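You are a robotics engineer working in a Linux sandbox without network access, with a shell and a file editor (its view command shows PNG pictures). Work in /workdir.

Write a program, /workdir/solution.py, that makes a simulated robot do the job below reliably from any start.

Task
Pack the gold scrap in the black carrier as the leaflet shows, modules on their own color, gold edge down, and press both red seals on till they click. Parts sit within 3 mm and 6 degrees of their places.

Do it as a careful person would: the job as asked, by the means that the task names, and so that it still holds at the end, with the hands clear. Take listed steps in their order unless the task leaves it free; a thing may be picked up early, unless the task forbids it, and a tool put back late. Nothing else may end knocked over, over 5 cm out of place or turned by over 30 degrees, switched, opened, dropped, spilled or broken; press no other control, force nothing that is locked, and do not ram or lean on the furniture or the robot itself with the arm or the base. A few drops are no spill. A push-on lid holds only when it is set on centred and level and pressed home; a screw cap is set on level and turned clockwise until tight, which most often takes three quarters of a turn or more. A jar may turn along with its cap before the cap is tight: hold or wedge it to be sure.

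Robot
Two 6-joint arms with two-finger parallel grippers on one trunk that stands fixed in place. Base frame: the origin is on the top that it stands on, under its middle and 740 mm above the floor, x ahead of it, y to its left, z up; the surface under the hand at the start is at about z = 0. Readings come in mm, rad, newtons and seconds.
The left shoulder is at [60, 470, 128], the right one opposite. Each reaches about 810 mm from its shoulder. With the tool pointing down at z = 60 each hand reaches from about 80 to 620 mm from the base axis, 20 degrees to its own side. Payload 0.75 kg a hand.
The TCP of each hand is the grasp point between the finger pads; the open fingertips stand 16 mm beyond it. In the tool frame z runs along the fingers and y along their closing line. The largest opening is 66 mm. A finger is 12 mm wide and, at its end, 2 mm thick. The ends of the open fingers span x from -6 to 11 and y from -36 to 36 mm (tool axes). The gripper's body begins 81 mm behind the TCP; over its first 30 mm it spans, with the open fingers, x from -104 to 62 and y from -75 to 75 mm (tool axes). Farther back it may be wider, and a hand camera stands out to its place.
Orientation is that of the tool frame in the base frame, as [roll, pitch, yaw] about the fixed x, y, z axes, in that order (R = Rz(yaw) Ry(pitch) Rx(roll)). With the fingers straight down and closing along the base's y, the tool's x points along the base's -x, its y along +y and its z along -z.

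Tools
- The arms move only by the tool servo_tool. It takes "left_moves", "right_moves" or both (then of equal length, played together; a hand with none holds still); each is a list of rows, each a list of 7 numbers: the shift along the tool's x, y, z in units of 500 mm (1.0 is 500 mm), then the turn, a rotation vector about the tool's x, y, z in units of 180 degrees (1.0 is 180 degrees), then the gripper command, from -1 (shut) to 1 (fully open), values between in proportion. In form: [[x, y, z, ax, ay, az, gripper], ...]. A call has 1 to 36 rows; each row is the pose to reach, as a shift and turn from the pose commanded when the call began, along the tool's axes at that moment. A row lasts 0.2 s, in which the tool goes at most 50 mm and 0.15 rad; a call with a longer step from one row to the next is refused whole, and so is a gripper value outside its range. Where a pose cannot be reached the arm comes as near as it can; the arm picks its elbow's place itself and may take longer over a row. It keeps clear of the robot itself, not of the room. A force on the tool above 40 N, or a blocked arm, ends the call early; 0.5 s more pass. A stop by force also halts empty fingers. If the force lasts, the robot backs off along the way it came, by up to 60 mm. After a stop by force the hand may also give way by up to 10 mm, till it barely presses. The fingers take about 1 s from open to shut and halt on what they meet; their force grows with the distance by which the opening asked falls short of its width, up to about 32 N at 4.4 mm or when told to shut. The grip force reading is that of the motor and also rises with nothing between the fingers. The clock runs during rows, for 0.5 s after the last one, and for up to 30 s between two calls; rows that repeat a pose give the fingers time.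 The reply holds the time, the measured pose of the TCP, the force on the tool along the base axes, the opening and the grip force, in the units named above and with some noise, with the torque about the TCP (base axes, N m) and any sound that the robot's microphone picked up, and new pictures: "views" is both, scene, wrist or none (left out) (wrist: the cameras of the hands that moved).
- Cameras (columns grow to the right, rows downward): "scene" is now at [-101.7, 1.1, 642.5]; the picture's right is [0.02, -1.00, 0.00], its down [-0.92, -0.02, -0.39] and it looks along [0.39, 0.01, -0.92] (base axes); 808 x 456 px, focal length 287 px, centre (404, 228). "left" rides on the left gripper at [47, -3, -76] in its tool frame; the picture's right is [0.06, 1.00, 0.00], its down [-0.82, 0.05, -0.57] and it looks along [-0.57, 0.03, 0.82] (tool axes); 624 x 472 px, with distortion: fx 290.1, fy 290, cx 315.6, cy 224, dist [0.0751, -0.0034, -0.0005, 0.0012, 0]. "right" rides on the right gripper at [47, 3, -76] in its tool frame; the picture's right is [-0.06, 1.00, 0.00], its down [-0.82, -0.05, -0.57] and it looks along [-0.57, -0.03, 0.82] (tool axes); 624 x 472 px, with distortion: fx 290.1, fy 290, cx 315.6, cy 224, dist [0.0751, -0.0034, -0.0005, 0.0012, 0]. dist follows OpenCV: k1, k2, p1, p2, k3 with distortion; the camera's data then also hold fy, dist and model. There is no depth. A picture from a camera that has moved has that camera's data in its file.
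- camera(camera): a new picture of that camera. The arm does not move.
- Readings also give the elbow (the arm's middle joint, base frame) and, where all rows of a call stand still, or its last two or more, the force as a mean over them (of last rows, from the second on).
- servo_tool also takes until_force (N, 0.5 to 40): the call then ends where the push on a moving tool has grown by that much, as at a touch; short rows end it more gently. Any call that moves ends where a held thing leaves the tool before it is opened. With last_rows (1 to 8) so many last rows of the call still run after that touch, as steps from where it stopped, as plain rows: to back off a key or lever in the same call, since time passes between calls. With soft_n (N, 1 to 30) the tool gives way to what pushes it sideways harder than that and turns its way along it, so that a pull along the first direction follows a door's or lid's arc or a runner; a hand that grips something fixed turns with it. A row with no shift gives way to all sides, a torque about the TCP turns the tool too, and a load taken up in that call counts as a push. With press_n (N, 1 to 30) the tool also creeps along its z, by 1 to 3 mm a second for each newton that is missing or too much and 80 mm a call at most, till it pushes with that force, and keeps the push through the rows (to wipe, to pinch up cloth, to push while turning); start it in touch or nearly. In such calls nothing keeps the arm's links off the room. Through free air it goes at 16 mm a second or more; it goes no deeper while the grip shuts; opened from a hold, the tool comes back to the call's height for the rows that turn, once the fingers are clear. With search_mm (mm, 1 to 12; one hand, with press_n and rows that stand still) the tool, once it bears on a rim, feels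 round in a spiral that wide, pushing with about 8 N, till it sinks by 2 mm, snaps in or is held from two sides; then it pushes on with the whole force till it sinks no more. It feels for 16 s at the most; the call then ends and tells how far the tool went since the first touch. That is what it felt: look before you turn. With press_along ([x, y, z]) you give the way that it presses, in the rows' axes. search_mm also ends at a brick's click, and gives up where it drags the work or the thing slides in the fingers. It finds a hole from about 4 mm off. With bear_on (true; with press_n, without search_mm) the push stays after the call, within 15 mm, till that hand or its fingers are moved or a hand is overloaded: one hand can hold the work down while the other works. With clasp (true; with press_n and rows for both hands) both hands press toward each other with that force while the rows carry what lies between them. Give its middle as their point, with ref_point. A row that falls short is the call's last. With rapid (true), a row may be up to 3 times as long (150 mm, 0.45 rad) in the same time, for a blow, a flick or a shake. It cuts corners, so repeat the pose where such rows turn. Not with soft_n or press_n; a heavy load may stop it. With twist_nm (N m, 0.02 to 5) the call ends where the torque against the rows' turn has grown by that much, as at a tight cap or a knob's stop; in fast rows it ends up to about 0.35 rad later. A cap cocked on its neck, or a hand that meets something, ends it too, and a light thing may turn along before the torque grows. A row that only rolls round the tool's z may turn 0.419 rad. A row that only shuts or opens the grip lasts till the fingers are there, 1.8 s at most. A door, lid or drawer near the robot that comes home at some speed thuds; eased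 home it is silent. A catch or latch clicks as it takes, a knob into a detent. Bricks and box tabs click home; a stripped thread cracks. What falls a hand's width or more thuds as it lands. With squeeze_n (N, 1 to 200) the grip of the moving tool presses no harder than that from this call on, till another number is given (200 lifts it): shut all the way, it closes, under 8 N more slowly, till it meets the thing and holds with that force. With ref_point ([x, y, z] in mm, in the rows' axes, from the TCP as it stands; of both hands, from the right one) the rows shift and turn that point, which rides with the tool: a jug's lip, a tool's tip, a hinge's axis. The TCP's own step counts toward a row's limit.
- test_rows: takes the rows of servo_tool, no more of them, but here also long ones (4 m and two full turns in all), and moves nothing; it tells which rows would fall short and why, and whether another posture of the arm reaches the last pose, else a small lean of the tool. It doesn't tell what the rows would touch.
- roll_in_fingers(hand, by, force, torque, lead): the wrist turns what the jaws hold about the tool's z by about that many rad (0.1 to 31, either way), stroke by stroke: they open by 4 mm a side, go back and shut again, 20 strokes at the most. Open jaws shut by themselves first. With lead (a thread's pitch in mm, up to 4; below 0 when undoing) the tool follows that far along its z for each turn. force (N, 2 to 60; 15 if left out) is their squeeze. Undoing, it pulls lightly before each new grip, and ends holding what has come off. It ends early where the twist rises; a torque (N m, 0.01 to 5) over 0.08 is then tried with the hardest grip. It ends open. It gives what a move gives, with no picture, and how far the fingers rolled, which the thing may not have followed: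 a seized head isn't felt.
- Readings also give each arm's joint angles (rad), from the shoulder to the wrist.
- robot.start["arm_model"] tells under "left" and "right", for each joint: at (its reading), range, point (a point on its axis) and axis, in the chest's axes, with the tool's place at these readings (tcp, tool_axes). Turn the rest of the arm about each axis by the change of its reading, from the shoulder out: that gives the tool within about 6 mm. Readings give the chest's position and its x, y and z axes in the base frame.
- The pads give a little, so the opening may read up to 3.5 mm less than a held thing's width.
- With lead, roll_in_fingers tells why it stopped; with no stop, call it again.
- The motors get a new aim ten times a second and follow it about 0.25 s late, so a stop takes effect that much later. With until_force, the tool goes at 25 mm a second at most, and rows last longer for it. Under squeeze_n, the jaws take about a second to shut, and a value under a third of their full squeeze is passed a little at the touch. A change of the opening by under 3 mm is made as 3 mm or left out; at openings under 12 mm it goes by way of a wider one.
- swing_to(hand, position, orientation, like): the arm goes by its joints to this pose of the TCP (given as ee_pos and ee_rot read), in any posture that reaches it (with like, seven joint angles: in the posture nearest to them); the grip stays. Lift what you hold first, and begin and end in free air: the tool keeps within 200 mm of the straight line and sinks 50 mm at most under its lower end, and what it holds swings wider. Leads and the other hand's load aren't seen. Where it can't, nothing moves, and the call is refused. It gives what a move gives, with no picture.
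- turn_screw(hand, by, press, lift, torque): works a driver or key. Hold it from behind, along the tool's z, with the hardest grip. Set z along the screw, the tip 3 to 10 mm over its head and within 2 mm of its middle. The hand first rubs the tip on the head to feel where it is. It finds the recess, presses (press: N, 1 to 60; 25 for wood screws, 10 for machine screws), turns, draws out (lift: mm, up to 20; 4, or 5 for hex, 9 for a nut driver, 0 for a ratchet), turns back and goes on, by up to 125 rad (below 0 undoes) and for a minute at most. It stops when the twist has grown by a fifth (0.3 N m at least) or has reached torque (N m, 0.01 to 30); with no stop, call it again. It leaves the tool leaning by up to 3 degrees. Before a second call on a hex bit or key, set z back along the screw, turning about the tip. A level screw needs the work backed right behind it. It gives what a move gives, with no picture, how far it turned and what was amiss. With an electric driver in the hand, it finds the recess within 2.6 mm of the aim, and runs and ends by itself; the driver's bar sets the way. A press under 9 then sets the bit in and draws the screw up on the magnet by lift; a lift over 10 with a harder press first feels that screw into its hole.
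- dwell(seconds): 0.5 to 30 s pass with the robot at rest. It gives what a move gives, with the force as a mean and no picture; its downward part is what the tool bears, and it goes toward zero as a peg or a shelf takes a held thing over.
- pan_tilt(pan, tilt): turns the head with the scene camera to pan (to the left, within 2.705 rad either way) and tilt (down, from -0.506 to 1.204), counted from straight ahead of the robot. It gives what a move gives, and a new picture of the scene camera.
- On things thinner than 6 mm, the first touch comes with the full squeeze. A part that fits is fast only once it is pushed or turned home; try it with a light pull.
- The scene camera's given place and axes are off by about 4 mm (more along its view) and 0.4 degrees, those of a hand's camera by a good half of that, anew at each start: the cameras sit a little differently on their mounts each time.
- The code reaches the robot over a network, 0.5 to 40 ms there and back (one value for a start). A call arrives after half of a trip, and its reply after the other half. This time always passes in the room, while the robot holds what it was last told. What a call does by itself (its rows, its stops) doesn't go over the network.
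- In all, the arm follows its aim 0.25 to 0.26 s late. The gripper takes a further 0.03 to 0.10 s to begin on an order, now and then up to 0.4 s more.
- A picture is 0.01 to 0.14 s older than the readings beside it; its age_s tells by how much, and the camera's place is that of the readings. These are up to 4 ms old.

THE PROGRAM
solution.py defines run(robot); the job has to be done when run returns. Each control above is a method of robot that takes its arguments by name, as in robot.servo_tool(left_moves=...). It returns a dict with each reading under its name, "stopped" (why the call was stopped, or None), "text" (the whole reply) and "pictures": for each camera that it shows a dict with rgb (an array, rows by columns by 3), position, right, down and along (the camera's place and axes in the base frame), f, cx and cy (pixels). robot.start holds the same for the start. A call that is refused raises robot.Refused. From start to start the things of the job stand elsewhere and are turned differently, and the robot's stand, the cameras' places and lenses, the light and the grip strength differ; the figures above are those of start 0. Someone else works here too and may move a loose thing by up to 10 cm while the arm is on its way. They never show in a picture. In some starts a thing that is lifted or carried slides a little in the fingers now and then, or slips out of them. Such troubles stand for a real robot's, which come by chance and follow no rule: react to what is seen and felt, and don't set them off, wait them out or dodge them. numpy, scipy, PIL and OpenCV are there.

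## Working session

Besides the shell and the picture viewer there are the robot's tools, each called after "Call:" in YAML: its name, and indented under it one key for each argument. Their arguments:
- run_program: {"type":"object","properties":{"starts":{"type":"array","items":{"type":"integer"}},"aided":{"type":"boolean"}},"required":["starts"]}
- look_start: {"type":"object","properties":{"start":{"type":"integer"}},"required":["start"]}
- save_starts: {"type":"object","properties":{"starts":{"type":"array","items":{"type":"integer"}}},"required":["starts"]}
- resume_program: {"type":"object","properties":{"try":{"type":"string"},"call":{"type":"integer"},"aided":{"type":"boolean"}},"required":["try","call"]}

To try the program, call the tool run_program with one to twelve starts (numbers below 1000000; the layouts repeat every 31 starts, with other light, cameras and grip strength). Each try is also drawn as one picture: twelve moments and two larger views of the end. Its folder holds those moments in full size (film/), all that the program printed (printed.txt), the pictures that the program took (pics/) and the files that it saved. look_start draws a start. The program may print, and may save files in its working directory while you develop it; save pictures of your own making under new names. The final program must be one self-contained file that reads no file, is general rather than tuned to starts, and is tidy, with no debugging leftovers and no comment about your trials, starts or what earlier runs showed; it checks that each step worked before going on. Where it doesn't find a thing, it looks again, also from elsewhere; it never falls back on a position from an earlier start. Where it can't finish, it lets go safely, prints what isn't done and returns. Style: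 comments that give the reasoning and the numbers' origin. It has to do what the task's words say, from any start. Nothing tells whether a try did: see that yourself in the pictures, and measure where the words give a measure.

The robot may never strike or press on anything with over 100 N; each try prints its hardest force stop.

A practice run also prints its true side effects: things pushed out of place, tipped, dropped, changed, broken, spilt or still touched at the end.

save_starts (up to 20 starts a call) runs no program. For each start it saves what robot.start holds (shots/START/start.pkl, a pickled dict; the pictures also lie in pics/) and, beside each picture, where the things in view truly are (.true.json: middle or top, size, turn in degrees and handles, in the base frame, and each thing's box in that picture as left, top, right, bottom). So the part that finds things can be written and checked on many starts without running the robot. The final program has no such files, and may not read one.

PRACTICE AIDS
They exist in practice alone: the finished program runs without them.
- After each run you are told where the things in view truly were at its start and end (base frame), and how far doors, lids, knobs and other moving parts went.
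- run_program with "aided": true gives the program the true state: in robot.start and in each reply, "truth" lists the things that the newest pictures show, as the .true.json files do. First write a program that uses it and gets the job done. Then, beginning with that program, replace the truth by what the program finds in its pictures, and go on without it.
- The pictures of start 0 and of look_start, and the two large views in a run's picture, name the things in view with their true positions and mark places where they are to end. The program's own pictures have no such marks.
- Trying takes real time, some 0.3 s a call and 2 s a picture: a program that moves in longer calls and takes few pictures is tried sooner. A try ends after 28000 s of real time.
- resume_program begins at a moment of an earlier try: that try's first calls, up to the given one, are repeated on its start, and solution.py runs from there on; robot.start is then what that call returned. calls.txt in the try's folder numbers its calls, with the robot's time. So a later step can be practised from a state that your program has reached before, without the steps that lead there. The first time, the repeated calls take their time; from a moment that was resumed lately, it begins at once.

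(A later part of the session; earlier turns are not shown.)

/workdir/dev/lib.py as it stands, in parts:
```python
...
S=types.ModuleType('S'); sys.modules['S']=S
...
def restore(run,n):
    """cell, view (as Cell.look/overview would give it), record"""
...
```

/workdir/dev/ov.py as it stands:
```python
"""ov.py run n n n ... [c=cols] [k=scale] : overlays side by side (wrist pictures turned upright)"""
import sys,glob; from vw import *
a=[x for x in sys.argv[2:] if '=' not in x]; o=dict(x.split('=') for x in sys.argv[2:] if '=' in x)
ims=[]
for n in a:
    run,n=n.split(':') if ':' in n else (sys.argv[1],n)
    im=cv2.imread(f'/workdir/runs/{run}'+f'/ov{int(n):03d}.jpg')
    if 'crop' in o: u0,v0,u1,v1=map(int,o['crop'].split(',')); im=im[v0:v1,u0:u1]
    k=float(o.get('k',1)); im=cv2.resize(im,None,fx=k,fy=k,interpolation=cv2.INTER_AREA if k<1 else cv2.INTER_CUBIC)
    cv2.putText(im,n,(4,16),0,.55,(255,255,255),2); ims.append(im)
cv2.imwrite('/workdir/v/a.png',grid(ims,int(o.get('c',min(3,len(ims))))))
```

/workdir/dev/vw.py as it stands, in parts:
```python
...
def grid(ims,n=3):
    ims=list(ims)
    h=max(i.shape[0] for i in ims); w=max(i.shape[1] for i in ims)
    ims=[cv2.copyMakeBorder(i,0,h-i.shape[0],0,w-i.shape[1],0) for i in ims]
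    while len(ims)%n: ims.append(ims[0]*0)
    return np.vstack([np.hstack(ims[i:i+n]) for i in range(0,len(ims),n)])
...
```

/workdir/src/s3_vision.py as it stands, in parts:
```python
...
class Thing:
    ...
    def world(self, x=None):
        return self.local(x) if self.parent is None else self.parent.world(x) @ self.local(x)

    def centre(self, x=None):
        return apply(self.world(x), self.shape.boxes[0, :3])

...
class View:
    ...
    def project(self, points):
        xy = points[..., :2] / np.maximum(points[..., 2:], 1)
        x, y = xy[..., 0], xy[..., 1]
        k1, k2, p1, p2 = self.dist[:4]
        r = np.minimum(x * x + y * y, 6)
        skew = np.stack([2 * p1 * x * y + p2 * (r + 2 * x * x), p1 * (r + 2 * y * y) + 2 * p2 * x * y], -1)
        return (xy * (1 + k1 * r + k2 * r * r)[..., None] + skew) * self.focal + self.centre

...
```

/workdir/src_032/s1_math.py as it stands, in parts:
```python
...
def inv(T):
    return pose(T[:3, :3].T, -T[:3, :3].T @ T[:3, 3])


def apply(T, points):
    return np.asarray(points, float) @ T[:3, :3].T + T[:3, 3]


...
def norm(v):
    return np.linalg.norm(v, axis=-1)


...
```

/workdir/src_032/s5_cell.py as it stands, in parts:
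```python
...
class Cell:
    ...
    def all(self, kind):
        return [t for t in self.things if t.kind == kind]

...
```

```bash
cd /workdir; sed -n 140,281p src/s2_shapes.py
```

```text
        s.prism(rectangle(0, y, MODULE_HALF, 1.3), [(0, RACK_FLOOR), (0, RACK_FLOOR + MODULE_HEIGHT)], DARK, 8)
    return s


def module_shape(tint, colour):
    s = Shape(colour, (0, 0, MODULE_HEIGHT), 18, 67, 180, 0.22, 0.4)
    s.box(0, 0, MODULE_HALF, 0.65, 0, MODULE_HEIGHT)
    s.box(0, 0, MODULE_HALF - 6, 1.9, 8, 21)
    s.core = np.array([(x, 0, z) for x in np.linspace(-61, 61, 7) for z in (15, 26)])
    lit = (tint + LIGHT) / 2
    for end in (-1, 1):     # from above, only the rim's ends tell where along its length it is
        s.edge((end * MODULE_HALF, -0.6, MODULE_HEIGHT), (end * MODULE_HALF, 0.6, MODULE_HEIGHT),
               (-end * 0.5, 0, 0.87), (0, 0, 0), (end, 0, 0), tint, 0.4)
        s.lines += 1
    for side in (-1, 1):
        for end in (-1, 1):
            a, b = (0, side * 0.65, MODULE_HEIGHT), (end * MODULE_HALF, side * 0.65, MODULE_HEIGHT)
            s.edge(a, b, UP, (0, side, 0), (0, side, 0), tint, 4)
            s.edge(a, b, -UP, (0, side, 0), (0, side, 0), lit, 6)
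            s.lines += 1

        def mark(start, end, depth, out, tint, step):
            # The glossy face mirrors its surroundings when seen more than 60 degrees off its normal.
            s.edge((start[0], side * depth, start[1]), (end[0], side * depth, end[1]),
                   (0, side * 0.87, -0.5), (0, 0, 0), out, tint, step)

        for end in (-1, 1):
            mark((end * MODULE_HALF, 6), (end * MODULE_HALF, MODULE_HEIGHT), 0, (end, 0, 0), tint, 3)
            s.lines += 1
        mark((-64, 5.1), (64, 5.1), 0.7, UP, GOLD, 6)
        s.lines += 1
        for x in PITCH * np.arange(-3.5, 4):    # the black packages
            mark((x - 5.5, 21), (x + 5.5, 21), 0.65, -UP, lit, 11)
            mark((x - 5.5, 8), (x - 5.5, 21), 1.3, (1, 0, 0), lit, 13)
            mark((x + 5.5, 8), (x + 5.5, 21), 1.3, (-1, 0, 0), lit, 13)
        s.lines += 1
    return s


def chip_shape(half, tint, profile):
    s = Shape((0.13, -0.29, -0.40), (0, 0, 8), half, 1.4 * half, 90, 0.08, 0.2)
    s.box(0, 0, half, half, PINS, PLATE_TOP)
    s.box(0, 0, half - 2, half - 2, 0, PINS)
    s.prism(rectangle(0, 0, half, half), profile, tint)
    s.prism(rectangle(0, 0, 0.547 * half, 0.547 * half), [(0, PLATE_TOP), (0, 8)], GOLD, 2.5)
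    s.core = np.c_[np.vstack([[0, 0], rectangle(0, 0, 0.4 * half, 0.4 * half)]), np.full(5, 6)]
    s.core_colours += [(0.09, -0.26, 0.05), (-0.08, -0.12, 0.5)]        # gold mirrors the lamps, up to a white glint
    pins = rectangle(0, 0, half - 2, half - 2)      # a plain gold block, which shows only from below
    for a, b in zip(pins, np.roll(pins, -1, 0)):
        s.edge(np.r_[a, 0], np.r_[b, 0], np.r_[-0.2 * unit(a + b), -1], (0, 0, 0), np.r_[a + b, 0], GOLD, 3)
        s.lines += 1
    return s


def bar_shape():
    s = Shape((0.52, 0.34, -0.40), (0, 0, BAR_HEIGHT), 100, 70, 180, 0.2)
    s.box(0, 0, 70, 7.9, 0, BAR_HEIGHT)
    s.prism(rectangle(0, 0, 70, 7.9), [(0, 0), (0, BAR_HEIGHT)], PINK)
    s.core = np.linspace((-66, 0, 8), (66, 0, 8), 9)
    for side in (-1, 1):
        s.patch(circle(side * HOLE_X, 0, 3.75, 12), BAR_HEIGHT, DARK)
    return s


def lid_shape(tabs):
    """The handle, the clear shell's top edges and the black tabs, which do not show against the carrier."""
    s = Shape((-0.04, 0.10, -0.35), (0, 0, LID_TOP), 170, 170, 180, 0.05)
    s.box(0, 0, 130, 76, 0, LID_TOP)
    s.box(0, 0, 35, 9, LID_TOP, HANDLE_TOP)
    s.prism(rectangle(0, 0, 34.7, 8.9), rounded(LID_TOP - 1.5, HANDLE_TOP, 3.0), DARK)
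    s.core, s.core_colours = np.linspace((-30, 0, 65), (30, 0, 65), 5), [(-0.10, 0.20, -0.9)]
    corners = np.c_[rectangle(0, 0, 126.7, 75.4), np.full(4, LID_TOP - 0.3)]
    for a, b in zip(corners, np.roll(corners, 1, 0)):
        side = unit((a + b) * (1, 1, 0))
        s.edge(a, b, side, UP, side + UP, DARK, 14)
        s.lines += 1
    for side in (-1, 1):
        s.box(side * 148, 0, 18, 16, 0, TAB_TOP)
        if tabs:
            s.prism(rectangle(side * 148, 0, 18, 16.1), [(0, 0), (0, TAB_TOP)], DARK)
    return s


def seal_shape():
    """A cap as high as it is wide: only the groove under its top tells which way it lies."""
    s = Shape((1.13, 0.07, -0.74), (0, 0, 0.7 * SEAL_HEIGHT), 20, 15, 1, 0.3, 0.7)
    s.box(0, 0, SEAL_RADIUS - 1, SEAL_RADIUS - 1, 0, SEAL_HEIGHT)
    rim = circle(0, 0, SEAL_RADIUS)
    s.prism(rim, [(0, 0), (0, SEAL_HEIGHT - 0.7), (0.7, SEAL_HEIGHT)], RED, 2.5)
    for a, b in zip(rim, np.roll(rim, -1, 0)):
        s.edge(np.r_[a, 12.9], np.r_[b, 12.9], np.r_[unit(a + b), 0], (0, 0, 0), UP, LIGHT, 2.5)
    s.lines += 1
    bore = circle(0, 0, 4.2, 12)
    for a, b in zip(bore, np.roll(bore, -1, 0)):
        s.edge(np.r_[a, 0], np.r_[b, 0], -UP, (0, 0, 0), np.r_[a + b, 0], DARK, 2)
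    s.core = np.array([(0, 0, 4), (0, 0, 13)])
    return s


def leaflet_shape():
    """A board that leans back; the origin is the middle of its front edge on the table."""
    s = Shape((-0.06, 0.13, 0.06), (15, 0, 30), 400, 230, 150, 0.05, 0.15)
    for z in range(0, 265, 15):
        front = (z + 5) * np.tan(LEAFLET_LEAN)
        s.box((front + 195) / 2, 0, (195 - front) / 2, 211, z, z + 15)
    face = turn(1, LEAFLET_LEAN - np.pi / 2)
    for side in (-1, 1):
        s.edge((0, side * 210, 0), (160, side * 210, 0), (0, 0, 1), (0, 0, -1), (0, side, 0), WHITE, 5, face)
        s.lines += 1
    s.edge((0, -210, 0), (0, 210, 0), (0, 0, 1), (0, 0, -1), (-1, 0, 0), WHITE, 10, face)
    return s


# One finger's outline as the hand camera sees it, in the tool frame with y from the finger's pad.
FINGER = np.array([[18.29, 24.11, -34.79], [7.95, 2.0, 16.0], [7.95, -0.05, 16.0], [-1.7, -0.1, 16.0],
                   [-28.52, 7.43, -57.33]])
TIP = np.array([3.0, 0, 16])            # the middle between the fingertips
OPEN = 66.0


def fingers_shape():
    """The open fingers' sharp edges: they tell how the hand camera really sits on its mount."""
    s = Shape()
    for side in (-1, 1):
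        for a, b, out in (((16.8, 20.96, -27.5), (8.77, 3.72, 12.5), (1, 0, 1)),
                          ((7.9, -0.01, 16.0), (2.6, -0.08, 15.95), (0, -1, 0)),
                          ((-3.64, 0.46, 10.5), (-25.95, 6.71, -50.3), (0, -1, 0))):
            a, b = (np.array([a, b]) + (0, OPEN / 2, 0)) * (1, side, 1)
            s.edge(a, b, (0, 0, 1), (0, 0, -1), np.multiply(out, (1, side, 1)), DARK, norm(b - a) / 20)
            s.lines += 1
    return s


SHAPES = {"carrier": carrier_shape(),
          "green module": module_shape(GREEN, (-0.55, -0.20, -0.9)),
          "blue module": module_shape(BLUE, (-0.35, 0.55, -0.8)),
          "large chip": chip_shape(CHIP_HALF["large chip"], PURPLE, [(0, PINS), (0, PLATE_TOP)]),
          "small chip": chip_shape(CHIP_HALF["small chip"], GREY, [(0, PLATE_TOP)]),    # its sides look black
          "bar": bar_shape(), "lid": lid_shape(True), "lid over carrier": lid_shape(False), "seal": seal_shape(),
          "rack": rack_shape(), "leaflet": leaflet_shape(), "fingers": fingers_shape()}
```

```bash
cd /workdir; cat src/s5_cell.py
```

```text
# ----------------------------------------------------------------------------
# The work cell: what is where, and how to move among it
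# ----------------------------------------------------------------------------
HEAD_ERROR = np.array([4, 4, 6, 0.008, 0.008, 0.008])       # 4 mm and 0.4 degrees, as specified
HEAD_TILT = 1.15                                            # shows the table from the trunk to its far edge
STANDING = np.array([2, 2, 0.2, 0.008, 0.008, 0.02])         # a module can lean in its slot


class Cell:
    def __init__(self, robot):
        self.robot, self.kalman = robot, Filter()
        self.arms = [Arm(robot.start, self.call, self.kalman, side) for side in ("left", "right")]
        self.head_error = self.kalman.add(HEAD_ERROR)
        self.view_errors = [self.kalman.add(PLAY) for _ in range(5)]    # of the pictures of one hunt
        self.things, self.carrier, self.clicked = [], None, False
        stand = Shape()
        for half, top in ((54, 45), (40, 110), (32, 700)):      # the trunk: foot, joint and post
            stand.box(0, 0, half, half, 0, top)
        for arm in self.arms:
            stand.box(*arm.shoulder[:2], 100, 100, 0, 25)
            stand.box(*arm.shoulder[:2], 60, 60, 0, 170)
        self.fixtures = [(EYE, stand.boxes)]

    def call(self, control, **arguments):
        """Use one of the robot's controls.  Both arms are read each time: an idle one creeps by millimetres."""
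        try:
            reply = getattr(self.robot, control)(**arguments)
        except self.robot.Refused as refusal:
            raise Trouble(f"the robot refuses: {refusal}") from refusal
        for arm in self.arms:
            arm.read(reply)
        for sound in re.findall("snap|click|pop", " ".join(re.findall("heard.*", reply["text"]))):
            self.clicked = sound != "pop"       # a seal pops as it is pulled off
        return reply

    def other(self, arm):
        return self.arms[arm is self.arms[0]]

    def all(self, kind):
        return [t for t in self.things if t.kind == kind]

    def obstacles(self, without=(), beside=None):
        """Everything that is not in a hand; beside an arm, the other arm and its load as well."""
        placed = [(t.world(), t.shape.boxes) for t in self.things if t not in without
                  and (beside is None or t is not beside.held) and (t is self.carrier or not t.lost)]
        if beside is None:
            return Obstacles(self.fixtures + placed)
        other = self.other(beside)
        return Obstacles(self.fixtures + placed, other.balls(other.q, gripper_balls(other.width)))

    # -- moving ---------------------------------------------------------------
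    def make_room(self, arm, T):
        """Send the other arm away if it is idle and stands near where this one is to work."""
        other = self.other(arm)
        if not other.held and ball_clearance(arm.work_space(T), other.balls(other.q, gripper_balls(OPEN))) < 15:
            self.park(other)

    def way(self, arm, T):
        """The plainest way to T that keeps clear of everything: (mm to spare, joint path)."""
        gripper = gripper_balls(max(arm.width, arm.opening))
        if arm.held:
            load = apply(arm.held.local(), arm.held.shape.surface(arm.held.shape.extent / 14 + 3))
            gripper = np.vstack([gripper, np.c_[load, np.zeros(len(load))]])
        obstacles, start, goal = self.obstacles(beside=arm), arm.world(), arm.joints(T)

        def clearance(q):
            return obstacles.clearance(arm.balls(q, gripper))

        # Things may have been moved since they were seen, so a long way is at least as high as any of them.
        levels = (0 if norm(gap(T, start)[:3]) < 80 else 125, 170, 240)
        fold, stretch = np.array([0, -0.3, 0.2, 0, 0.1, 0]), np.array([0, 0.4, -0.7, 0, 0.3, 0])
        random, best = np.random.default_rng(0), (-np.inf, None)
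        detours = list(itertools.product(levels, [0.5], (0 * fold, fold, stretch, 2 * fold, 2 * stretch)))
        detours += [(random.choice(levels), random.uniform(0, 1, 6), size * random.normal(size=6))
                    for size in np.linspace(0.1, 0.6, 250)]     # each joint moves early or late, and swerves
        for level, share, swerve in detours:
            a, b = (np.clip(arm.joints(raised(P, max(0, level - P[2, 3]))), JOINT_MIN, JOINT_MAX) for P in (start, T))
            path = [arm.q, a, np.clip(a + share * (b - a) + swerve, JOINT_MIN, JOINT_MAX), b, goal]
            if forward(arm.shoulder, path[2])[2, 3] < level - 40:
                continue
            steps = np.vstack([np.linspace(p, q, int(abs(q - p).max() / 0.03) + 2) for p, q in zip(path, path[1:])])
            # Near either end the way need only be as free as that end is.
            ends = [(q, clearance(q)) for q in (arm.q, goal)] + [(q, max(3, clearance(q))) for q in (a, b)]
            need = np.minimum(18, np.min([free - 2 + 80 * norm(steps - q) for q, free in ends], 0))
            spare = np.inf
            for i in random.permutation(len(steps)):
                spare = min(spare, clearance(steps[i]) - need[i])
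                if spare <= best[0]:
                    break
            if spare > best[0]:
                best = (spare, [q for p, q in zip(path, path[1:]) if norm(q - p) > 1e-3])
            if spare >= 0:
                break
        return best

    def travel(self, arm, T, yielding=False):
        other = self.other(arm)
        spare, path = self.way(arm, T)
        if spare < 0 and not (yielding or other.parked or other.held and other.world()[2, 3] < 150):
            with contextlib.suppress(Trouble):
                self.park(other, yielding=True)
            spare, path = self.way(arm, T)
        if spare < -12:
            raise Trouble(f"the {arm.side} arm has no free way")
        arm.follow(path + path[-1:] * 2)        # the last two rows let the arm come to rest

    def park(self, arm, yielding=False):
        if not arm.parked:
            self.travel(arm, arm.park_pose(), yielding)
            arm.swing(arm.park_pose())      # an absolute pose, so the aim is known exactly again
            arm.parked = True

    # -- looking --------------------------------------------------------------
    def look(self, arm):
        picture = self.robot.camera(camera=arm.side)["pictures"][arm.side]
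        arm.locate(camera_pose(picture) @ inv(arm.mount))
        view = View(picture, lambda x=None: arm.world(x) @ arm.camera_mount(x),
                    np.r_[arm.unknowns(), arm.mount_error], [self.other(arm)])
        if not arm.calibrated and arm.width > OPEN - 1:
            fit = Fit(self.kalman, view, arm.fingers, [])
            if fit.share > 0.6:
                self.kalman.accept(fit)
        view.mask_fingers(arm.camera_mount(), max(arm.width, 0))
        return view

    def overview(self, pan=0.0):
        """A picture from the head, with the hands out of the way."""
        for arm in self.arms:
            self.park(arm)
        picture = self.call("pan_tilt", pan=pan, tilt=HEAD_TILT)["pictures"]["scene"]
        given = camera_pose(picture)
        return View(picture, lambda x=None: given @ nudged(EYE, (self.kalman.x if x is None else x)[self.head_error]),
                    self.head_error)

    def viewpoint(self, point, distances, arms, cost, busy=None):
        """The cheapest (arm, pose) with the point in sight above the fingers; None if there is none."""
        options, gripper = [], gripper_balls(OPEN)
        obstacles, screens = self.obstacles(), self.obstacles(without=[arm.held for arm in self.arms])
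        for arm, distance in itertools.product(arms, distances):
            sight = shift(0.3 * distance - 47, 0, 76 - 0.95 * distance)     # 17 degrees off the tool's axis
            for heading, lean in itertools.product(np.arange(0, 360, 20) * DEG, np.array([0, 15, 30, 45]) * DEG):
                T = shift(*point) @ turn(2, heading) @ DOWN @ turn(1, -lean) @ sight
                q = arm.joints(T)
                options.append((strain(q) + 0.3 * norm(q - arm.q) + arm.parked + cost(T @ arm.mount), arm, T))
        for _, arm, T in sorted((o for o in options if o[0] < np.inf), key=lambda option: option[0]):
            balls, ray = arm.balls(arm.joints(T), gripper), np.linspace(apply(T, arm.mount[:3, 3]), point, 30)[:-8]
            if (obstacles.clearance(balls) >= 15 and screens.clearance(np.c_[ray, np.zeros(22)]) > 0
                    and (busy is None or ball_clearance(balls, busy) >= 20)):
                return arm, T
        return None

    def look_at(self, point, distance, arms=None, unlike=(), slant=0.0):
        """A picture of the point from about slant off the upright, and well away from these earlier camera poses."""
        def cost(camera):
            ray = unit(camera[:3, 3] - point)
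            apart = np.array([norm(unit(P[:3, 3] - point) - ray) for P in unlike])
            if (apart < 0.35).any() or any(norm(rotvec(inv(P) @ camera)) < 0.7 for P in unlike):
                return np.inf
            return 2 * abs(np.arccos(ray[2]) - slant) + 4 * slant * np.exp(-2 * apart ** 2).sum()

        found = self.viewpoint(point, [distance], arms or [arm for arm in self.arms if not arm.held], cost)
        if not found:
            raise Trouble("no hand camera can get a view of the place")
        arm, T = found
        if not self.other(arm).held:
            self.park(self.other(arm))
        arm.opening = OPEN
        self.travel(arm, T)
        return self.look(arm)

    def track(self, view, thing, doubt=PUSHED, enough=0.5, guess=None):
        """Refine a thing that may have moved by doubt: whether it was seen, or None if it is out of sight."""
        fit = Fit(self.kalman, view, thing, self.things)
        seen = fit.share > min(enough, 0.45)    # shadows swallow edges, and chance does not put them where expected
        if fit.share < 0.9 and doubt is not None:
            loosened, moved = self.refit(view, thing, doubt, guess)
            if moved.evidence > fit.evidence + 0.15 * abs(fit.evidence) + 0.4 and moved.share > enough:
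                self.kalman.P, fit, seen = loosened.P, moved, True
        if seen:
            self.kalman.accept(fit)
        return None if fit.expected < 12 else seen

    def refit(self, view, thing, doubt, guess):
        """The filter and the fit on the assumption that the thing has moved by about doubt."""
        loosened, aliases = Filter(self.kalman), []
        loosened.loosen(thing.block, doubt)
        if thing.kind in MODULES:
            facing = abs(unit(view.world()[:3, 3] - thing.centre()) @ thing.world()[:3, 1]) > 0.5
            if facing or not isinstance(thing.parent, Arm):     # edge on, the fingers hide a held one's end
                loosened.loosen(thing.block, np.r_[12 * thing.local()[:3, 0], 0, 0, 0][None])
            if facing:      # the row of packages also fits when it is shifted by one or two
                aliases = [shift(k * PITCH) for k in (-2, -1, 1, 2)]
        fits = [Fit(loosened, view, thing, self.things, guess)]
        T = view.world() @ fits[0].relative(fits[0].x)
        fits += [Fit(loosened, view, thing, self.things, T @ alias) for alias in aliases]
        return loosened, max(fits, key=lambda fit: fit.evidence - fit.surprise / 10)

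    def known(self, besides):
        return [t for t in self.things if besides not in (t, t.parent) and not t.lost]

    def candidates(self, view, thing):
        """Rough poses at which the thing may stand upright in a picture from the head."""
        shape, height = thing.shape, PEDESTAL_TOP * (thing.kind in CHIP_HALF)
        if thing in self.things and shape.extent > 100:     # moved by 10 cm at most
            yield align(view, shape, flattened(thing.world()), 125, 45)[1]
        reach, tried = max(8, 0.55 * shape.blob), []
        for seed in seeds(view, shape, height + shape.anchor[2], self.known(thing)):
            if len(tried) < 8 and all(norm(seed - earlier) > 0.7 * reach for earlier in tried):
                tried.append(seed)
                yield align(view, shape, shift(*(seed - shape.anchor)), reach, shape.period / 2)[1]

    def detect(self, view, thing, enough=0.55):
        """Seek an upright thing of this kind that is not yet accounted for, and place the thing there."""
        others = self.known(thing)
        alike = twins(thing, others)
        taken = Obstacles(self.fixtures + [(t.world(), t.shape.boxes) for t in others])
        best, before, eye = (enough, None), (thing.base, thing.parent), view.world()[:3, 3]
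        doubt = LEVEL if thing.kind in CHIP_HALF else RESTING
        for T in self.candidates(view.without(bodies(alike)), thing):
            trial = Filter(self.kalman)
            trial.forget(thing.block, doubt)
            thing.base, thing.parent = T, None
            fit = Fit(trial, view, thing, self.things)
            centre, X = thing.centre(fit.x), fit.relative(fit.x)
            twin = any(norm(np.cross(t.centre() - eye, unit(centre - eye))) < t.shape.boxes[0, 3:5].min() + 6
                       for t in alike)
            load = [(X @ t.local(), t.shape.boxes) for t in self.things if t.parent is thing]
            whole = len(view.outline(thing.shape, X, load, masked=False)[0])
            merit = min(fit.share, fit.hits / (0.6 * whole + 3))        # most of it must show
            if merit > best[0] and not twin and taken.clearance(np.array([[*centre[:2], max(centre[2], 1), 0]])) > 0.5:
                best = (merit, T)
            if best[0] > 0.85:
                break
        thing.base, thing.parent = before
        if best[1] is None:
            return False
        thing.put(best[1], doubt)
        self.kalman.accept(Fit(self.kalman, view, thing, self.things))
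        return True

    def seen_from_head(self, thing, near):
        return any(self.detect(self.overview(pan), thing) for pan in (0, 0.35 * np.sign(near[1] + 1e-6)))

    def views_round(self, spot, distance):
        """Pictures of spot(), from above and then from all sides, which stay valid when the arm moves on."""
        cameras = []
        for block in self.view_errors:
            view = self.look_at(spot(), distance, unlike=cameras, slant=0.7 * bool(cameras))
            if self.carrier and not self.carrier.lost:      # it tells where the camera really is
                self.track(view, self.carrier, PUSHED, 0.6)
            cameras.append(view.world())
            self.kalman.forget(block, PLAY)
            view.world = lambda x=None, T=cameras[-1], i=block: nudged(T, (self.kalman.x if x is None else x)[i])
            view.unknowns, view.hands = block, []
            yield view

    def hunt(self, thing, spot, hopeful):
        """Seek the thing round a spot; unless hopeful, only if the first picture shows some of its colour there."""
        middle = spot = np.r_[spot[:2], max(15, thing.shape.core[:, 2].mean())]
        hunt, last = Hunt(thing, self.known(thing), middle, thing in self.things), thing.world()
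        with contextlib.suppress(Trouble):      # some spots are out of the cameras' reach
            for count, view in enumerate(self.views_round(lambda: spot, 210 + thing.shape.extent / 2), 1):
                hunt.add(view)
                densest = hunt.densest()
                if densest is None and count == 1 and not hopeful:
                    break
                if densest is not None and thing.kind != "lid":     # the carrier is as black as the lid's handle
                    spot = densest
                if count >= 3 and hunt.conclude(self.kalman, last):
                    # At the edge of the pictures or of the grid, a thing is easily taken the wrong way round.
                    return norm((thing.centre() - middle)[:2]) < 100 or self.hunt(thing, thing.centre(), True)
        return False

    def spots(self, thing, near):
        """(spot, hopeful): where it was last, then where the head suspects it, then outward over the whole table."""
        if thing.kind == "lid" and self.seen_from_head(thing, near):
            yield thing.centre(), True
        if thing in self.things:
            yield near, True
        known = self.known(thing)
        suspects = seeds(self.overview().without(bodies(twins(thing, known))), thing.shape, 18, known)[:12]
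        yield from zip(sorted(suspects, key=lambda spot: norm((spot - near)[:2]) > 250), (True, False, False, False))
        grid = [np.array([x, y, 0.0]) for x in (110, 310, 510) for y in range(-500, 501, 200)]
        yield from ((spot, False) for spot in sorted(grid, key=lambda spot: norm(spot - near)))

    def find(self, thing, near):
        """Find a thing anew.  The carrier can only slide, and the head sees it well enough."""
        if not (self.seen_from_head(thing, near) if thing.kind == "carrier" else
                any(self.hunt(thing, *spot) for spot in self.spots(thing, near))):
            raise Trouble(f"the {thing.kind} is nowhere to be seen")
        thing.lost = False
        if thing not in self.things:
            self.things.append(thing)

    # -- the first survey -----------------------------------------------------
    def survey_table(self):
        view, missing = self.overview(), []
        counts = {"carrier": 1, "leaflet": 1, "rack": 1, "lid": 1, "bar": 1, "seal": 2, "large chip": 2}
        for kind, count in counts.items():
            for _ in range(count - len(self.all(kind))):
                thing = Thing(self.kalman, kind, EYE)
                found = self.detect(view, thing, 0.45)
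                (self.things if found else missing).append(thing)
        for thing in missing:
            if thing.kind != "leaflet":
                self.find(thing, TABLE_MIDDLE)
            elif self.seen_from_head(thing, TABLE_MIDDLE):      # it matters only as an obstacle
                self.things.append(thing)
        self.carrier = self.all("carrier")[0]

    def calibrate(self, arm):
        """Two views of the carrier tell most of what this arm's readings are off by."""
        seen = []
        for radius in (60, 20, 20, 20):
            view = self.look_at(self.carrier.world()[:3, 3], 300, [arm], seen)
            guess = align(view, self.carrier.shape, self.carrier.world(), radius, 10)[1]
            if self.track(view, self.carrier, PUSHED, 0.7, guess):
                seen.append(view.world())
            else:
                self.find(self.carrier, self.carrier.world()[:3, 3])
            if len(seen) == 2:
                arm.calibrated = True
                return
        raise Trouble(f"the {arm.side} camera does not see the carrier")

    def survey_rack(self):
        rack, seen = self.all("rack")[0], []
        for _ in range(3):
            view = self.look_at(rack.world()[:3, 3], 220, unlike=seen)
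            seen.append(view.world())
            self.track(view, rack, PUSHED, 0.3)
            for y in RACK_Y:
                T = rack.world() @ shift(0, y, RACK_FLOOR)
                if all(norm(t.world()[:3, 3] - T[:3, 3]) > 12 for t in self.things if t.kind in MODULES):
                    score, T, kind = max(((*align(view, SHAPES[kind], T, 8, 3), kind) for kind in MODULES),
                                         key=lambda option: option[0])
                    T = T @ shift(-(inv(rack.world()) @ T)[0, 3])       # it stands in the rack's middle
                    module = Thing(self.kalman, kind, T, STANDING)
                    if score > 0.25 and self.track(view, module, STANDING, 0.25):
                        self.things.append(module)
            if all(len(self.all(kind)) == 3 for kind in MODULES):
                break
        for kind in MODULES:    # one that is not in the rack is looked for when its turn comes
            for _ in range(3 - len(self.all(kind))):
                self.things.append(Thing(self.kalman, kind, rack.world()))
                self.things[-1].lost = True
        self.things.remove(rack)
        self.fixtures.append((rack.world(), rack.shape.boxes))

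    def survey_chips(self):
        """The head sees the small chips poorly, but they wait among the large ones."""
        for chip in self.all("large chip"):
            self.track(self.look_at(chip.centre(), 200), chip)
        while len(self.all("small chip")) < 2:
            self.find(Thing(self.kalman, "small chip", EYE), np.mean([t.centre() for t in self.all("large chip")], 0))
        for kind in CHIP_HALF:      # the foam blocks stay when the chips have left
            self.fixtures += [(shift(*t.world()[:2, 3]), np.array([[0, 0, 2, 40, 45, 2], [0, 0, 8, 11, 11, 7.5]]))
                              for t in self.all(kind)]
```

```bash
cd /workdir/dev; python3 ov.py 034_start129 140 144 167 185 300 301 c=3 k=0.8
```

```text
(no output)
```

View /workdir/v/a.png

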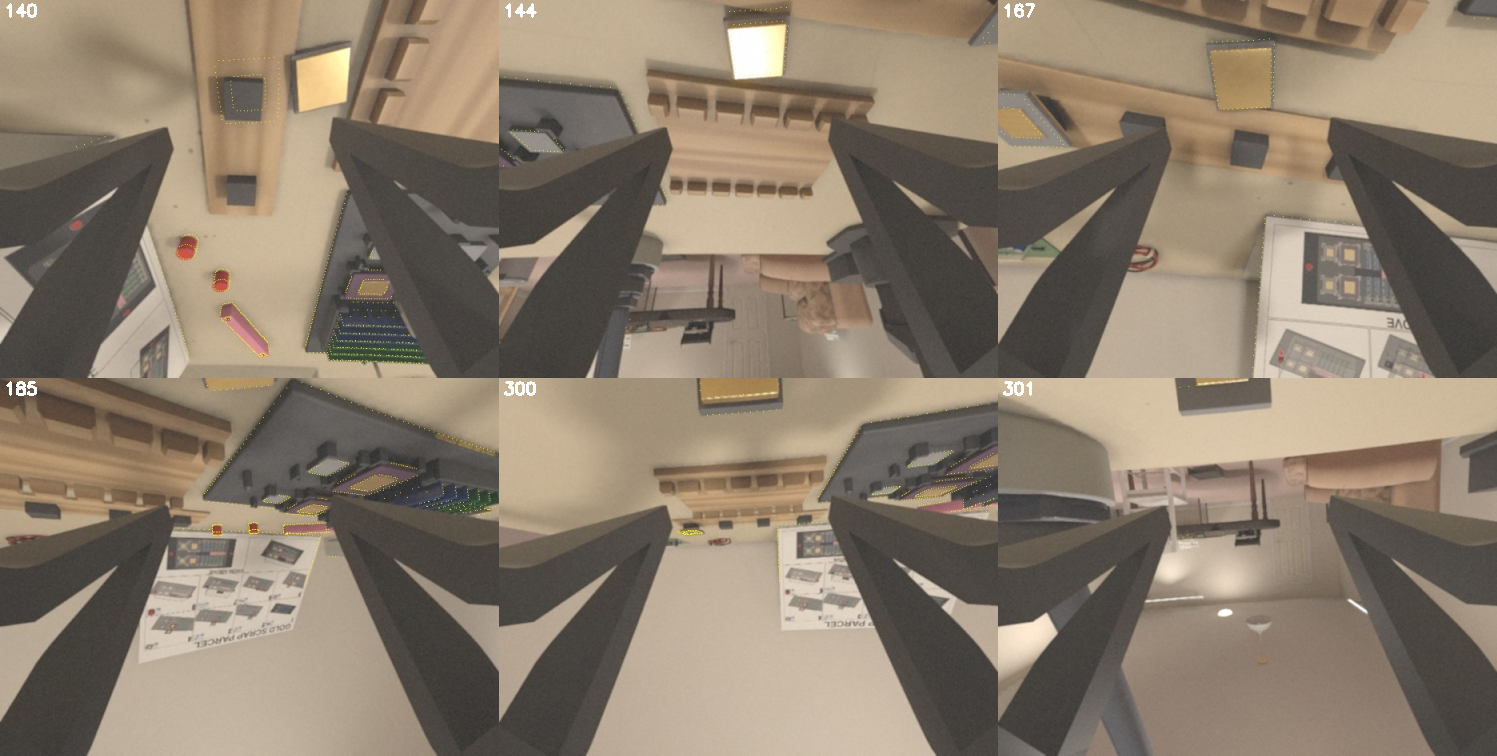

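```bash
cd /workdir/dev; cat tr.py lib.py; sed -n 505,600p ../runs/034_start129/log.txt | grep -v "carrier0" | cut -c1-200
```

```text
from lib import *
import os
run=sys.argv[1]
for n in map(int,sys.argv[2:]):
    d=_U=None
    c,v,d=restore(run,n); tr=d['truth']; tr=tr if isinstance(tr,list) else tr['things']
    C=next((o for o in tr if o['name']=='shipping carrier'),None)
    print(n,d['side'],d['call'])
    T=S.shift(*C['centre'][:2])@S.turn(2,np.arctan2(c.carrier.world()[1,0],c.carrier.world()[0,0]))
    for o in tr: print('  ',o['name'][:14],S.apply(S.inv(T),o['centre']).round(1),o['yaw'],o['tilt'])
"""loads the src parts as one module S, plus truth and drawing helpers"""
import glob,types,json,pickle,sys,time,numpy as np,cv2
sys.path.insert(0,'/workdir/dev')
from vw import *
np.set_printoptions(suppress=True,precision=2,linewidth=200)
S=types.ModuleType('S'); sys.modules['S']=S
for f in sorted(glob.glob('/workdir/src/s[0-9]*.py')): exec(compile(open(f).read(),f,'exec'),S.__dict__)
NAMES={'shipping carrier':'carrier','memory module':'module','large ceramic chip':'large chip','small ceramic chip':'small chip','keeper bar':'bar','carrier lid':'lid','press seal':'seal','packing leaflet':'leaflet'}
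def shot(s):
    return pickle.load(open(f'/workdir/shots/{s}/start.pkl','rb')),json.load(open(f'/workdir/shots/{s}/pics/000_scene.true.json'))['things']
def campose(p):
    return S.pose(S.Rotation.from_matrix(np.array([p['right'],p['down'],p['along']]).T).as_matrix(),p['position'])
def yaw(T): return np.degrees(np.arctan2(T[1,0],T[0,0]))
def overlay(view,things,k=1,g=0.7,col=(0,255,255)):
    im=cv2.resize(gam(np.ascontiguousarray(view.rgb[:,:,::-1]),g),None,fx=k,fy=k,interpolation=cv2.INTER_CUBIC)
    for t in things:
        X=S.inv(view.world())@t.world()
        rows,uv,n=view.outline(t.shape,X,[(S.inv(view.world())@o.world(),o.shape.boxes) for o in things+view.hands if o is not t],masked=t.kind!='fingers')
        for u in uv: cv2.circle(im,tuple(int(round(c)) for c in (u+.5)*k-.5),0 if k<2 else 1,col,-1)
    return im
class _U(pickle.Unpickler):
    def persistent_load(s,p):
        if p=='robot': return None
        k,n=p.split(' ',1)
        return getattr(S,n) if k=='class' else S.SHAPES.get(n)
def restore(run,n):
    """cell, view (as Cell.look/overview would give it), record"""
    d=_U(open(f'/workdir/runs/{run}'+f'/st{n:03d}.pkl','rb')).load(); c=d['cell']; [setattr(x,'shape',S.gripper_shape(x.width)) for x in c.arms]; [t.__dict__.setdefault('shunned',[]) for t in c.things]; p=d['pic']; p['rgb']=cv2.imdecode(p['rgb'],1)
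    if d['side']=='scene':
        C=S.camera_pose(p); v=S.View(p,lambda x=None:C@S.nudged(S.EYE,(c.kalman.x if x is None else x)[c.head_error]),c.head_error)
    else:
        a=d['arm']=c.arms[d['side']=='right']
        v=S.View(p,lambda x=None:a.world(x)@a.camera_mount(x),np.r_[a.unknowns(),a.mount_error],[c.other(a)]); v.mask_fingers(a.camera_mount(),max(a.width,0))
    return c,v,d
def fmt(T): return f"{T[:3,3].round(1)} yaw {yaw(T):.1f} tilt {np.degrees(np.arccos(np.clip(T[2,2],-1,1))):.1f}"
 816.8 #390   misfit [-0.7  0.1 -0. ] z [-0.   0.2  0.  -0.2] F [-0.6, -0.8, 6.5] w 47.9 aim-q [ 1.1  0.3 -1. ]
 816.8 #390 release right
 819.8 #392   grip r 60 -> 59.8 F 0.1
 822.2 #394   grip r 66 -> 66.0 F 0.2
 822.2 #395   look 116 right
 822.2 #395 verify large chip1 [ 48.  -38.   13.4] yaw 180.0 tilt 0.0 [<<run_path>.View object at 0x7f64d4581a90>]
 822.2 #395    ok   large chip1 87/108e2.9s0.7 [210.7  46.1  13.8] yaw 93.8 tilt 1.2  ERR [ 1.7  1.2 -0.2] true yaw 3.0 tilt 0
 822.2 #395   misfit [-0.9 -0.3  0.2] z [-0.3 -0.3  0.7  0.7] 
 822.2 #395 PACK large chip0 [48.  38.  13.4] yaw 0.0 tilt 0.0
 822.2 #395   plan direct 160 0.2
 822.2 #395 take right large chip0 G([0. 0. 2.] z [-0.17  0.   -0.98] x [-0.98  0.    0.17]) [-0.  0.  1.]
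 828.9 #398   look 117 right
 828.9 #398    ok   large chip0 107/108e4.1s1.3 [ 433.2 -210.5   16.2] yaw 4.9 tilt 0.1  ERR [2.2 2.5 0.2] true yaw -86.0 tilt 0
 829.8 #399   grip r 60 -> 59.8 F 0.1
 832.3 #400   approach r miss [-0.9  -1.   -0.3   6.07 -2.14 -2.37] lead [ -3. -16.  13.   2. -14.  -3.] q2 1.40
 835.1 #401   approach r miss [-1.32  0.02  0.59 -3.17  0.88  1.23] lead [-0. -9. -0. -2. -3. -0.] q2 1.39
 837.4 #403   grip r 0 -> 47.9 F 21.3
 839.1 #405   look 118 right
 839.1 #405    ok   large chip0 95/96e3.9s0.4 [ 432.7 -211.    70.5] yaw 5.4 tilt 0.6 nudge [-0.28 -0.01 -0.4  -0.06 -0.16 -0.03] ERR [1.7 2.  0.5] true yaw -85.0 tilt 1
 839.1 #405 insert right [48.  38.  13.4] yaw 0.0 tilt 0.0
 842.4 #406    !! servo_tool stopped in row 8 (right hand): the held thing left the tool; the commanded pose is now the measured one []
 842.4 #406 TROUBLE the right arm was stopped: stopped in row 8 (right hand): the held thing left the tool; the commanded pose is now the measured one
 842.4 #406 regroup
 842.4 #406 TROUBLE the large chip has slipped out
 842.4 #406 PACK large chip0 [48.  38.  13.4] yaw 0.0 tilt 0.0
 842.4 #406 find large chip0 [394.69 -97.48 106.28]
 842.4 #406 hunt large chip0 [394.69 -97.48 106.28] True
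 844.2 #408   look 119 right
 849.1 #410   look 120 right
 856.6 #413   look 121 right
 856.6 #413    FOUND large chip0 v3 0.7/0.52 0.7/0.54 0.9/0.56 0.6/0.51 0.8/0.53 [374.1 -99.7  18.8] yaw -19.6 tilt 160.0 ERR [1.7 2.3 0.1] true yaw -108.0 tilt 159
 856.6 #413   plan direct 72 None
 856.6 #413   plan relay 72 None
 856.6 #413   plan resting 72 44.0
 856.6 #413 take right large chip0 G([ 0. -0.  3.] z [0.77 0.   0.64] x [ 0.64 -0.   -0.77]) [0.03 0.11 0.99]
 881.2 #415   look 122 right
 881.2 #415    ok   large chip0 77/124e1.8s0.7 77/124e1.8s0.3 [373.9 -99.6  18.8] yaw -19.6 tilt 160.1  ERR [1.5 2.3 0. ] true yaw -108.0 tilt 159
 882.4 #416   grip r 60 -> 59.8 F 0.1
 885.0 #417   approach r miss [  1.57   6.33  15.05  26.95 -17.85   6.33] lead [ -0. -12.  -8.  -0.  -0.  -0.] q2 1.48
 887.5 #418   approach r miss [ 2.53 -1.34  1.08  2.49 -1.3  -4.37] lead [-4.  8.  8.  3. -5.  3.] q2 1.51
 890.2 #419   approach r miss [-1.11  0.27 -0.82  5.64  1.19  1.14] lead [-1.  9.  9.  3. -4.  4.] q2 1.52
 893.0 #421   grip r 0 -> 47.9 F 21.2
 894.7 #423   look 123 right
 894.7 #423    ok   large chip0 76/97e1.5s0.8 76/97e1.5s0.6 [ 374.3 -100.1   73.5] yaw -20.3 tilt 160.5 nudge [ 0.31  0.03  0.46 -0.17  0.58  0.1 ] ERR [ 2.   2.9 -0.3] true yaw -108.0 tilt 160
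 894.7 #423 set_down right [ 154.9 -220.    23.6] yaw -0.0 tilt 80.0
 903.2 #426   look 124 right
 903.2 #426    ok   large chip0 44/97e0.3s0.7 45/97e0.5s0.2 [ 156.8 -220.1   82.7] yaw -0.8 tilt 79.5 nudge [ 0.23  0.04  0.39 -0.18  0.83  0.1 ] ERR [ 3.7 -0.2  0.4] true yaw 89.0 tilt 79
 906.1 #427   approach r miss [  3.73  -0.23   0.76   1.62 -17.64  -5.9 ] lead [-1. 11.  5.  2.  0.  2.] q2 2.44
 908.8 #428   approach r miss [-0.23  0.65 -0.83 -6.   -1.05  4.45] lead [  5.   4.   4.  18.  -8. -11.] q2 2.44
 909.9 #429 release right
 912.0 #431   grip r 60 -> 59.8 F 0.1
 914.4 #433   grip r 66 -> 66.0 F 0.0
 914.4 #434   look 125 right
 914.4 #434    FAIL large chip0 0/47e-1.8s0.0 0/0e0.0s0.0 [ 154.9 -220.    23.6] yaw -0.0 tilt 80.0  ERR [27.8  0.  20.2] true yaw 90.0 tilt 0
 914.4 #434 TROUBLE the large chip is not where it was
 914.4 #434 regroup
 914.4 #434 PACK large chip0 [48.  38.  13.4] yaw 0.0 tilt 0.0
 914.4 #434 find large chip0 [ 160.   -220.     24.46]
 914.4 #434 hunt large chip0 [ 160.   -220.     24.46] True
 918.5 #436   look 126 right
 924.0 #438   look 127 right
 933.0 #441   look 128 right
 933.0 #441    FOUND large chip0 v3 4.0/0.88 3.9/0.88 3.8/0.88 3.8/0.88 4.0/0.88 [ 133.6 -218.9   -0. ] yaw -179.4 tilt 0.0 ERR [ 2.6  1.1 -0. ] true yaw 90.0 tilt 0
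 933.0 #441   plan direct 158 2.0
 933.0 #441 take right large chip0 G([0. 0. 2.] z [ 0.    0.17 -0.98] x [0.   0.98 0.17]) [-0. -0.  1.]
 948.1 #443   look 129 right
 948.1 #443    ok   large chip0 108/108e4.4s1.0 [ 133.7 -218.9   -0.1] yaw -179.5 tilt 0.0  ERR [ 2.7  1.1 -0.1] true yaw 90.0 tilt 0
 949.3 #444   grip r 60 -> 59.8 F 0.1
 951.8 #445   approach r miss [  3.09   6.62   9.6   32.03 -22.85   2.51] lead [ -0. -12.  -8.  -0.  -0.  -0.] q2 2.23
 954.3 #446   approach r miss [ 0.7   1.07  0.11  7.14 -0.33  2.24] lead [ -5.   8.   5.  16.  -2. -13.] q2 2.25
 956.7 #448   grip r 0 -> 47.9 F 20.8
 958.4 #450   look 130 right
 958.4 #450    ok   large chip0 94/96e3.5s1.0 [ 136.1 -220.1   58. ] yaw -179.6 tilt 1.1 nudge [ 0.75 -0.02  0.4   0.1   1.29 -0.  ] ERR [3.1 1.  0. ] true yaw 90.0 tilt 0
 958.4 #450 insert right [48.  38.  13.4] yaw 90.0 tilt 0.0
 967.4 #453   look 131 right
 967.4 #453    ok   large chip1 55/71e2.1s2.6 [210.   45.5  13. ] yaw 93.5 tilt 1.1  ERR [ 1.   0.5 -1. ] true yaw 3.0 tilt 0
 967.4 #453    ok   large chip0 82/96e2.3s0.9 80/96e2.1s0.6 [283.9  51.8  65.2] yaw 4.5 tilt 0.7 nudge [ 0.64 -0.04  0.36  0.07  1.2  -0.05] ERR [ 1.   1.8 -0.8] true yaw -86.0 tilt 1
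 970.3 #454   approach r miss [-3.04  0.14 -0.5  -4.74  6.89  3.15] lead [ -4.   9.   5.  16.   1. -10.] q2 1.09
 970.3 #455   look 132 right
 970.3 #455    ok   large chip1 29/58e-0.4s1.0 [209.7  45.4  13. ] yaw 93.5 tilt 0.8  ERR [ 0.6  0.5 -1. ] true yaw 3.0 tilt 0
 970.3 #455    ok   large chip0 76/96e2.3s0.5 78/96e2.4s0.4 [282.5  52.1  30.1] yaw 3.9 tilt 0.5 nudge [ 0.63 -0.05  0.35  0.05  1.14 -0.06] ERR [0.5 1.2 0.1] true yaw -87.0 tilt 1
 973.6 #456   approach r miss [-0.54  0.94  0.47  2.46  4.5   1.82] lead [ -7.   7.   7.  12.  -6. -10.] q2 1.09
 973.6 #457   look 133 right
 973.6 #457    FAIL large chip1 24/52e-0.5s0.8 [209.7  45.4  13.2] yaw 93.5 tilt 0.6  ERR [ 0.7  0.4 -0.8] true yaw 3.0 tilt 0
 973.6 #457    ok   large chip0 71/96e2.1s0.6 69/96e2.0s0.4 [285.   52.7  23.5] yaw 3.7 tilt 0.3 nudge [ 0.58 -0.07  0.37  0.04  0.99 -0.06] ERR [ 1.   1.7 -0.5] true yaw -87.0 tilt 1
 976.8 #458   approach r miss [ 1.73 -1.13 -3.33 -3.23 -1.84 -4.12] lead [-7.  6. 10.  8. -8. -8.] q2 1.11
```

```bash
cd /workdir/dev; cat > t34.py <<'E'
from lib import *
for n in range(117,141):
    c,v,d=restore('034_start129',n); tr=d['truth']; tr=tr if isinstance(tr,list) else tr['things']
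    print(n,d['call'],[(np.round(o['centre']).tolist(),o['yaw'],o['tilt']) for o in tr if o['name']=='small ceramic chip'])
E
python3 t34.py; python3 ov.py 034_start129 119 121 122 123 c=2 k=1
```

```text
117 398 [([425.0, -149.0, 20.0], -84.0, 0), ([425.0, -278.0, 20.0], -79.0, 0)]
118 405 [([425.0, -149.0, 20.0], -84.0, 0), ([425.0, -278.0, 20.0], -79.0, 0)]
119 408 [([382.0, -157.0, 6.0], -77.0, 174), ([425.0, -278.0, 20.0], -79.0, 0)]
120 410 [([382.0, -157.0, 6.0], -77.0, 174), ([425.0, -278.0, 20.0], -79.0, 0)]
121 413 [([382.0, -157.0, 6.0], -77.0, 174), ([425.0, -278.0, 20.0], -79.0, 0)]
122 415 [([382.0, -157.0, 6.0], -77.0, 174), ([425.0, -278.0, 20.0], -79.0, 0)]
123 423 [([382.0, -157.0, 6.0], -77.0, 174), ([425.0, -278.0, 20.0], -79.0, 0)]
124 426 [([382.0, -157.0, 6.0], -77.0, 174), ([425.0, -278.0, 20.0], -79.0, 0)]
125 434 [([382.0, -157.0, 6.0], -77.0, 174), ([425.0, -278.0, 20.0], -79.0, 0)]
126 436 [([382.0, -157.0, 6.0], -77.0, 174), ([425.0, -278.0, 20.0], -79.0, 0)]
127 438 [([382.0, -157.0, 6.0], -77.0, 174), ([425.0, -278.0, 20.0], -79.0, 0)]
128 441 [([382.0, -157.0, 6.0], -77.0, 174), ([425.0, -278.0, 20.0], -79.0, 0)]
129 443 [([382.0, -157.0, 6.0], -77.0, 174), ([425.0, -278.0, 20.0], -79.0, 0)]
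130 450 [([382.0, -157.0, 6.0], -77.0, 174), ([425.0, -278.0, 20.0], -79.0, 0)]
131 453 [([382.0, -157.0, 6.0], -77.0, 174), ([425.0, -278.0, 20.0], -79.0, 0)]
132 455 [([382.0, -157.0, 6.0], -77.0, 174), ([425.0, -278.0, 20.0], -79.0, 0)]
133 457 [([382.0, -157.0, 6.0], -77.0, 174), ([425.0, -278.0, 20.0], -79.0, 0)]
134 461 [([382.0, -157.0, 6.0], -77.0, 174), ([425.0, -278.0, 20.0], -79.0, 0)]
135 463 [([382.0, -157.0, 6.0], -77.0, 174), ([425.0, -278.0, 20.0], -79.0, 0)]
136 466 [([382.0, -157.0, 6.0], -77.0, 174), ([425.0, -278.0, 20.0], -79.0, 0)]
137 469 [([382.0, -157.0, 6.0], -77.0, 174), ([425.0, -278.0, 20.0], -79.0, 0)]
138 472 [([382.0, -157.0, 6.0], -77.0, 174), ([425.0, -278.0, 20.0], -79.0, 0)]
139 477 [([382.0, -157.0, 6.0], -77.0, 174), ([425.0, -278.0, 20.0], -79.0, 0)]
140 480 [([382.0, -157.0, 6.0], -77.0, 174), ([425.0, -278.0, 20.0], -79.0, 0)]
```

View /workdir/v/a.png

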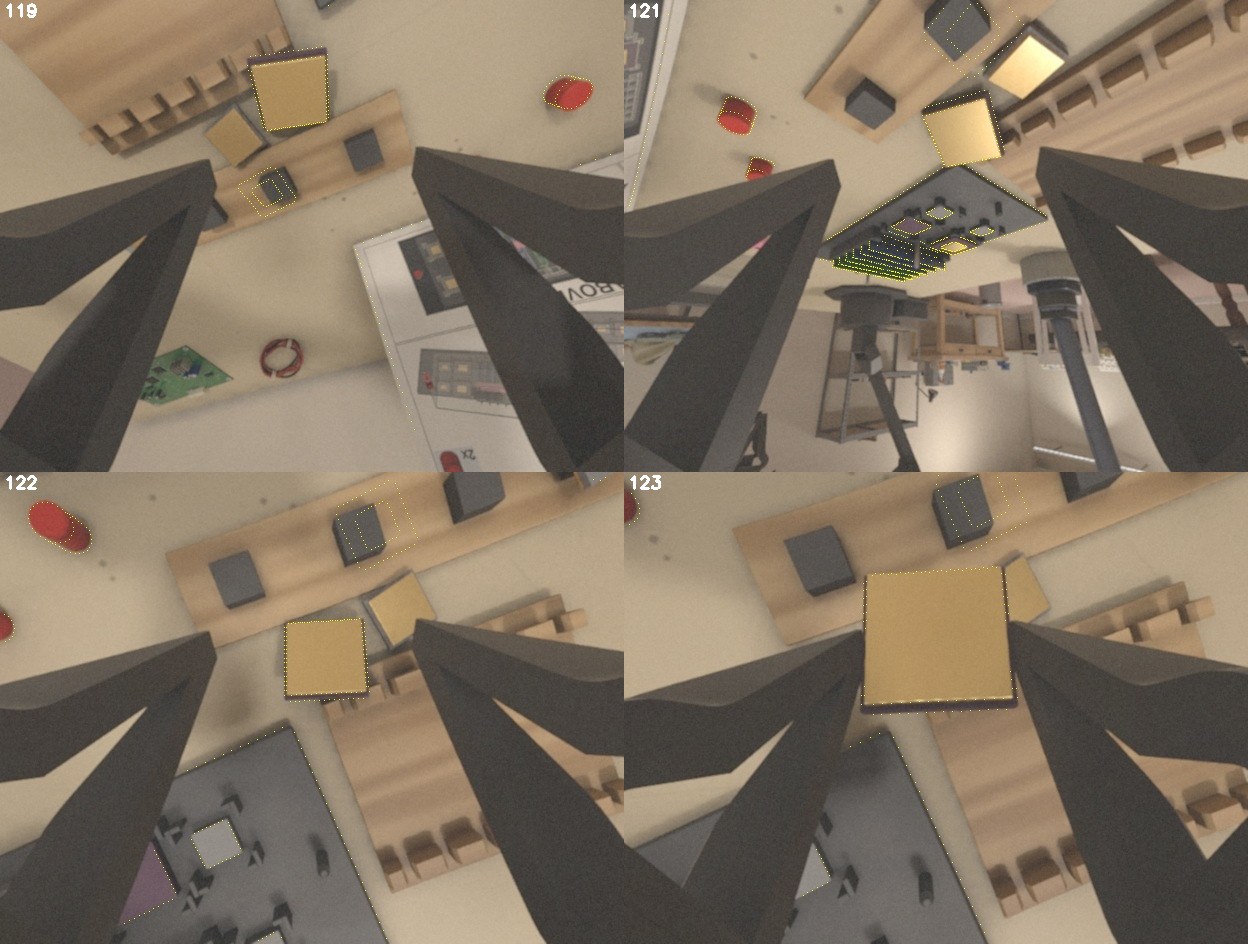

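```bash
cd /workdir/dev; cat > t35.py <<'E'
from lib import *
ims=[]
for n in (141,143,144,145,147,167,168,169,184,188,297,298,299,300,302,303,304,305):
    c,v,d=restore('034_start129',n); tr=d['truth']; tr=tr if isinstance(tr,list) else tr['things']
    t=c.all('small chip')[0]
    P=t.centre() if n<300 else np.array([97+1.5,-160,18])
    if n in(141,143): P=np.array([384,-155,6.])
    if n==184: P=np.array([169,-108,4.])
    p=S.apply(S.inv(v.world()),P); uv=v.project(p); r=int(290*32/np.linalg.norm(p))+6
    im=np.ascontiguousarray(v.rgb[:,:,::-1]).astype(np.uint8)
    im=cv2.copyMakeBorder(im,300,300,300,300,cv2.BORDER_CONSTANT); u,w=(uv+300).astype(int)
    im=cv2.resize(im[w-r:w+r,u-r:u+r],(250,250),interpolation=cv2.INTER_CUBIC); cv2.putText(im,str(n),(4,16),0,.55,(255,255,255),2); ims.append(im)
cv2.imwrite('/workdir/v/a.png',grid(ims,6))
E
python3 t35.py
```

```text
(no output)
```

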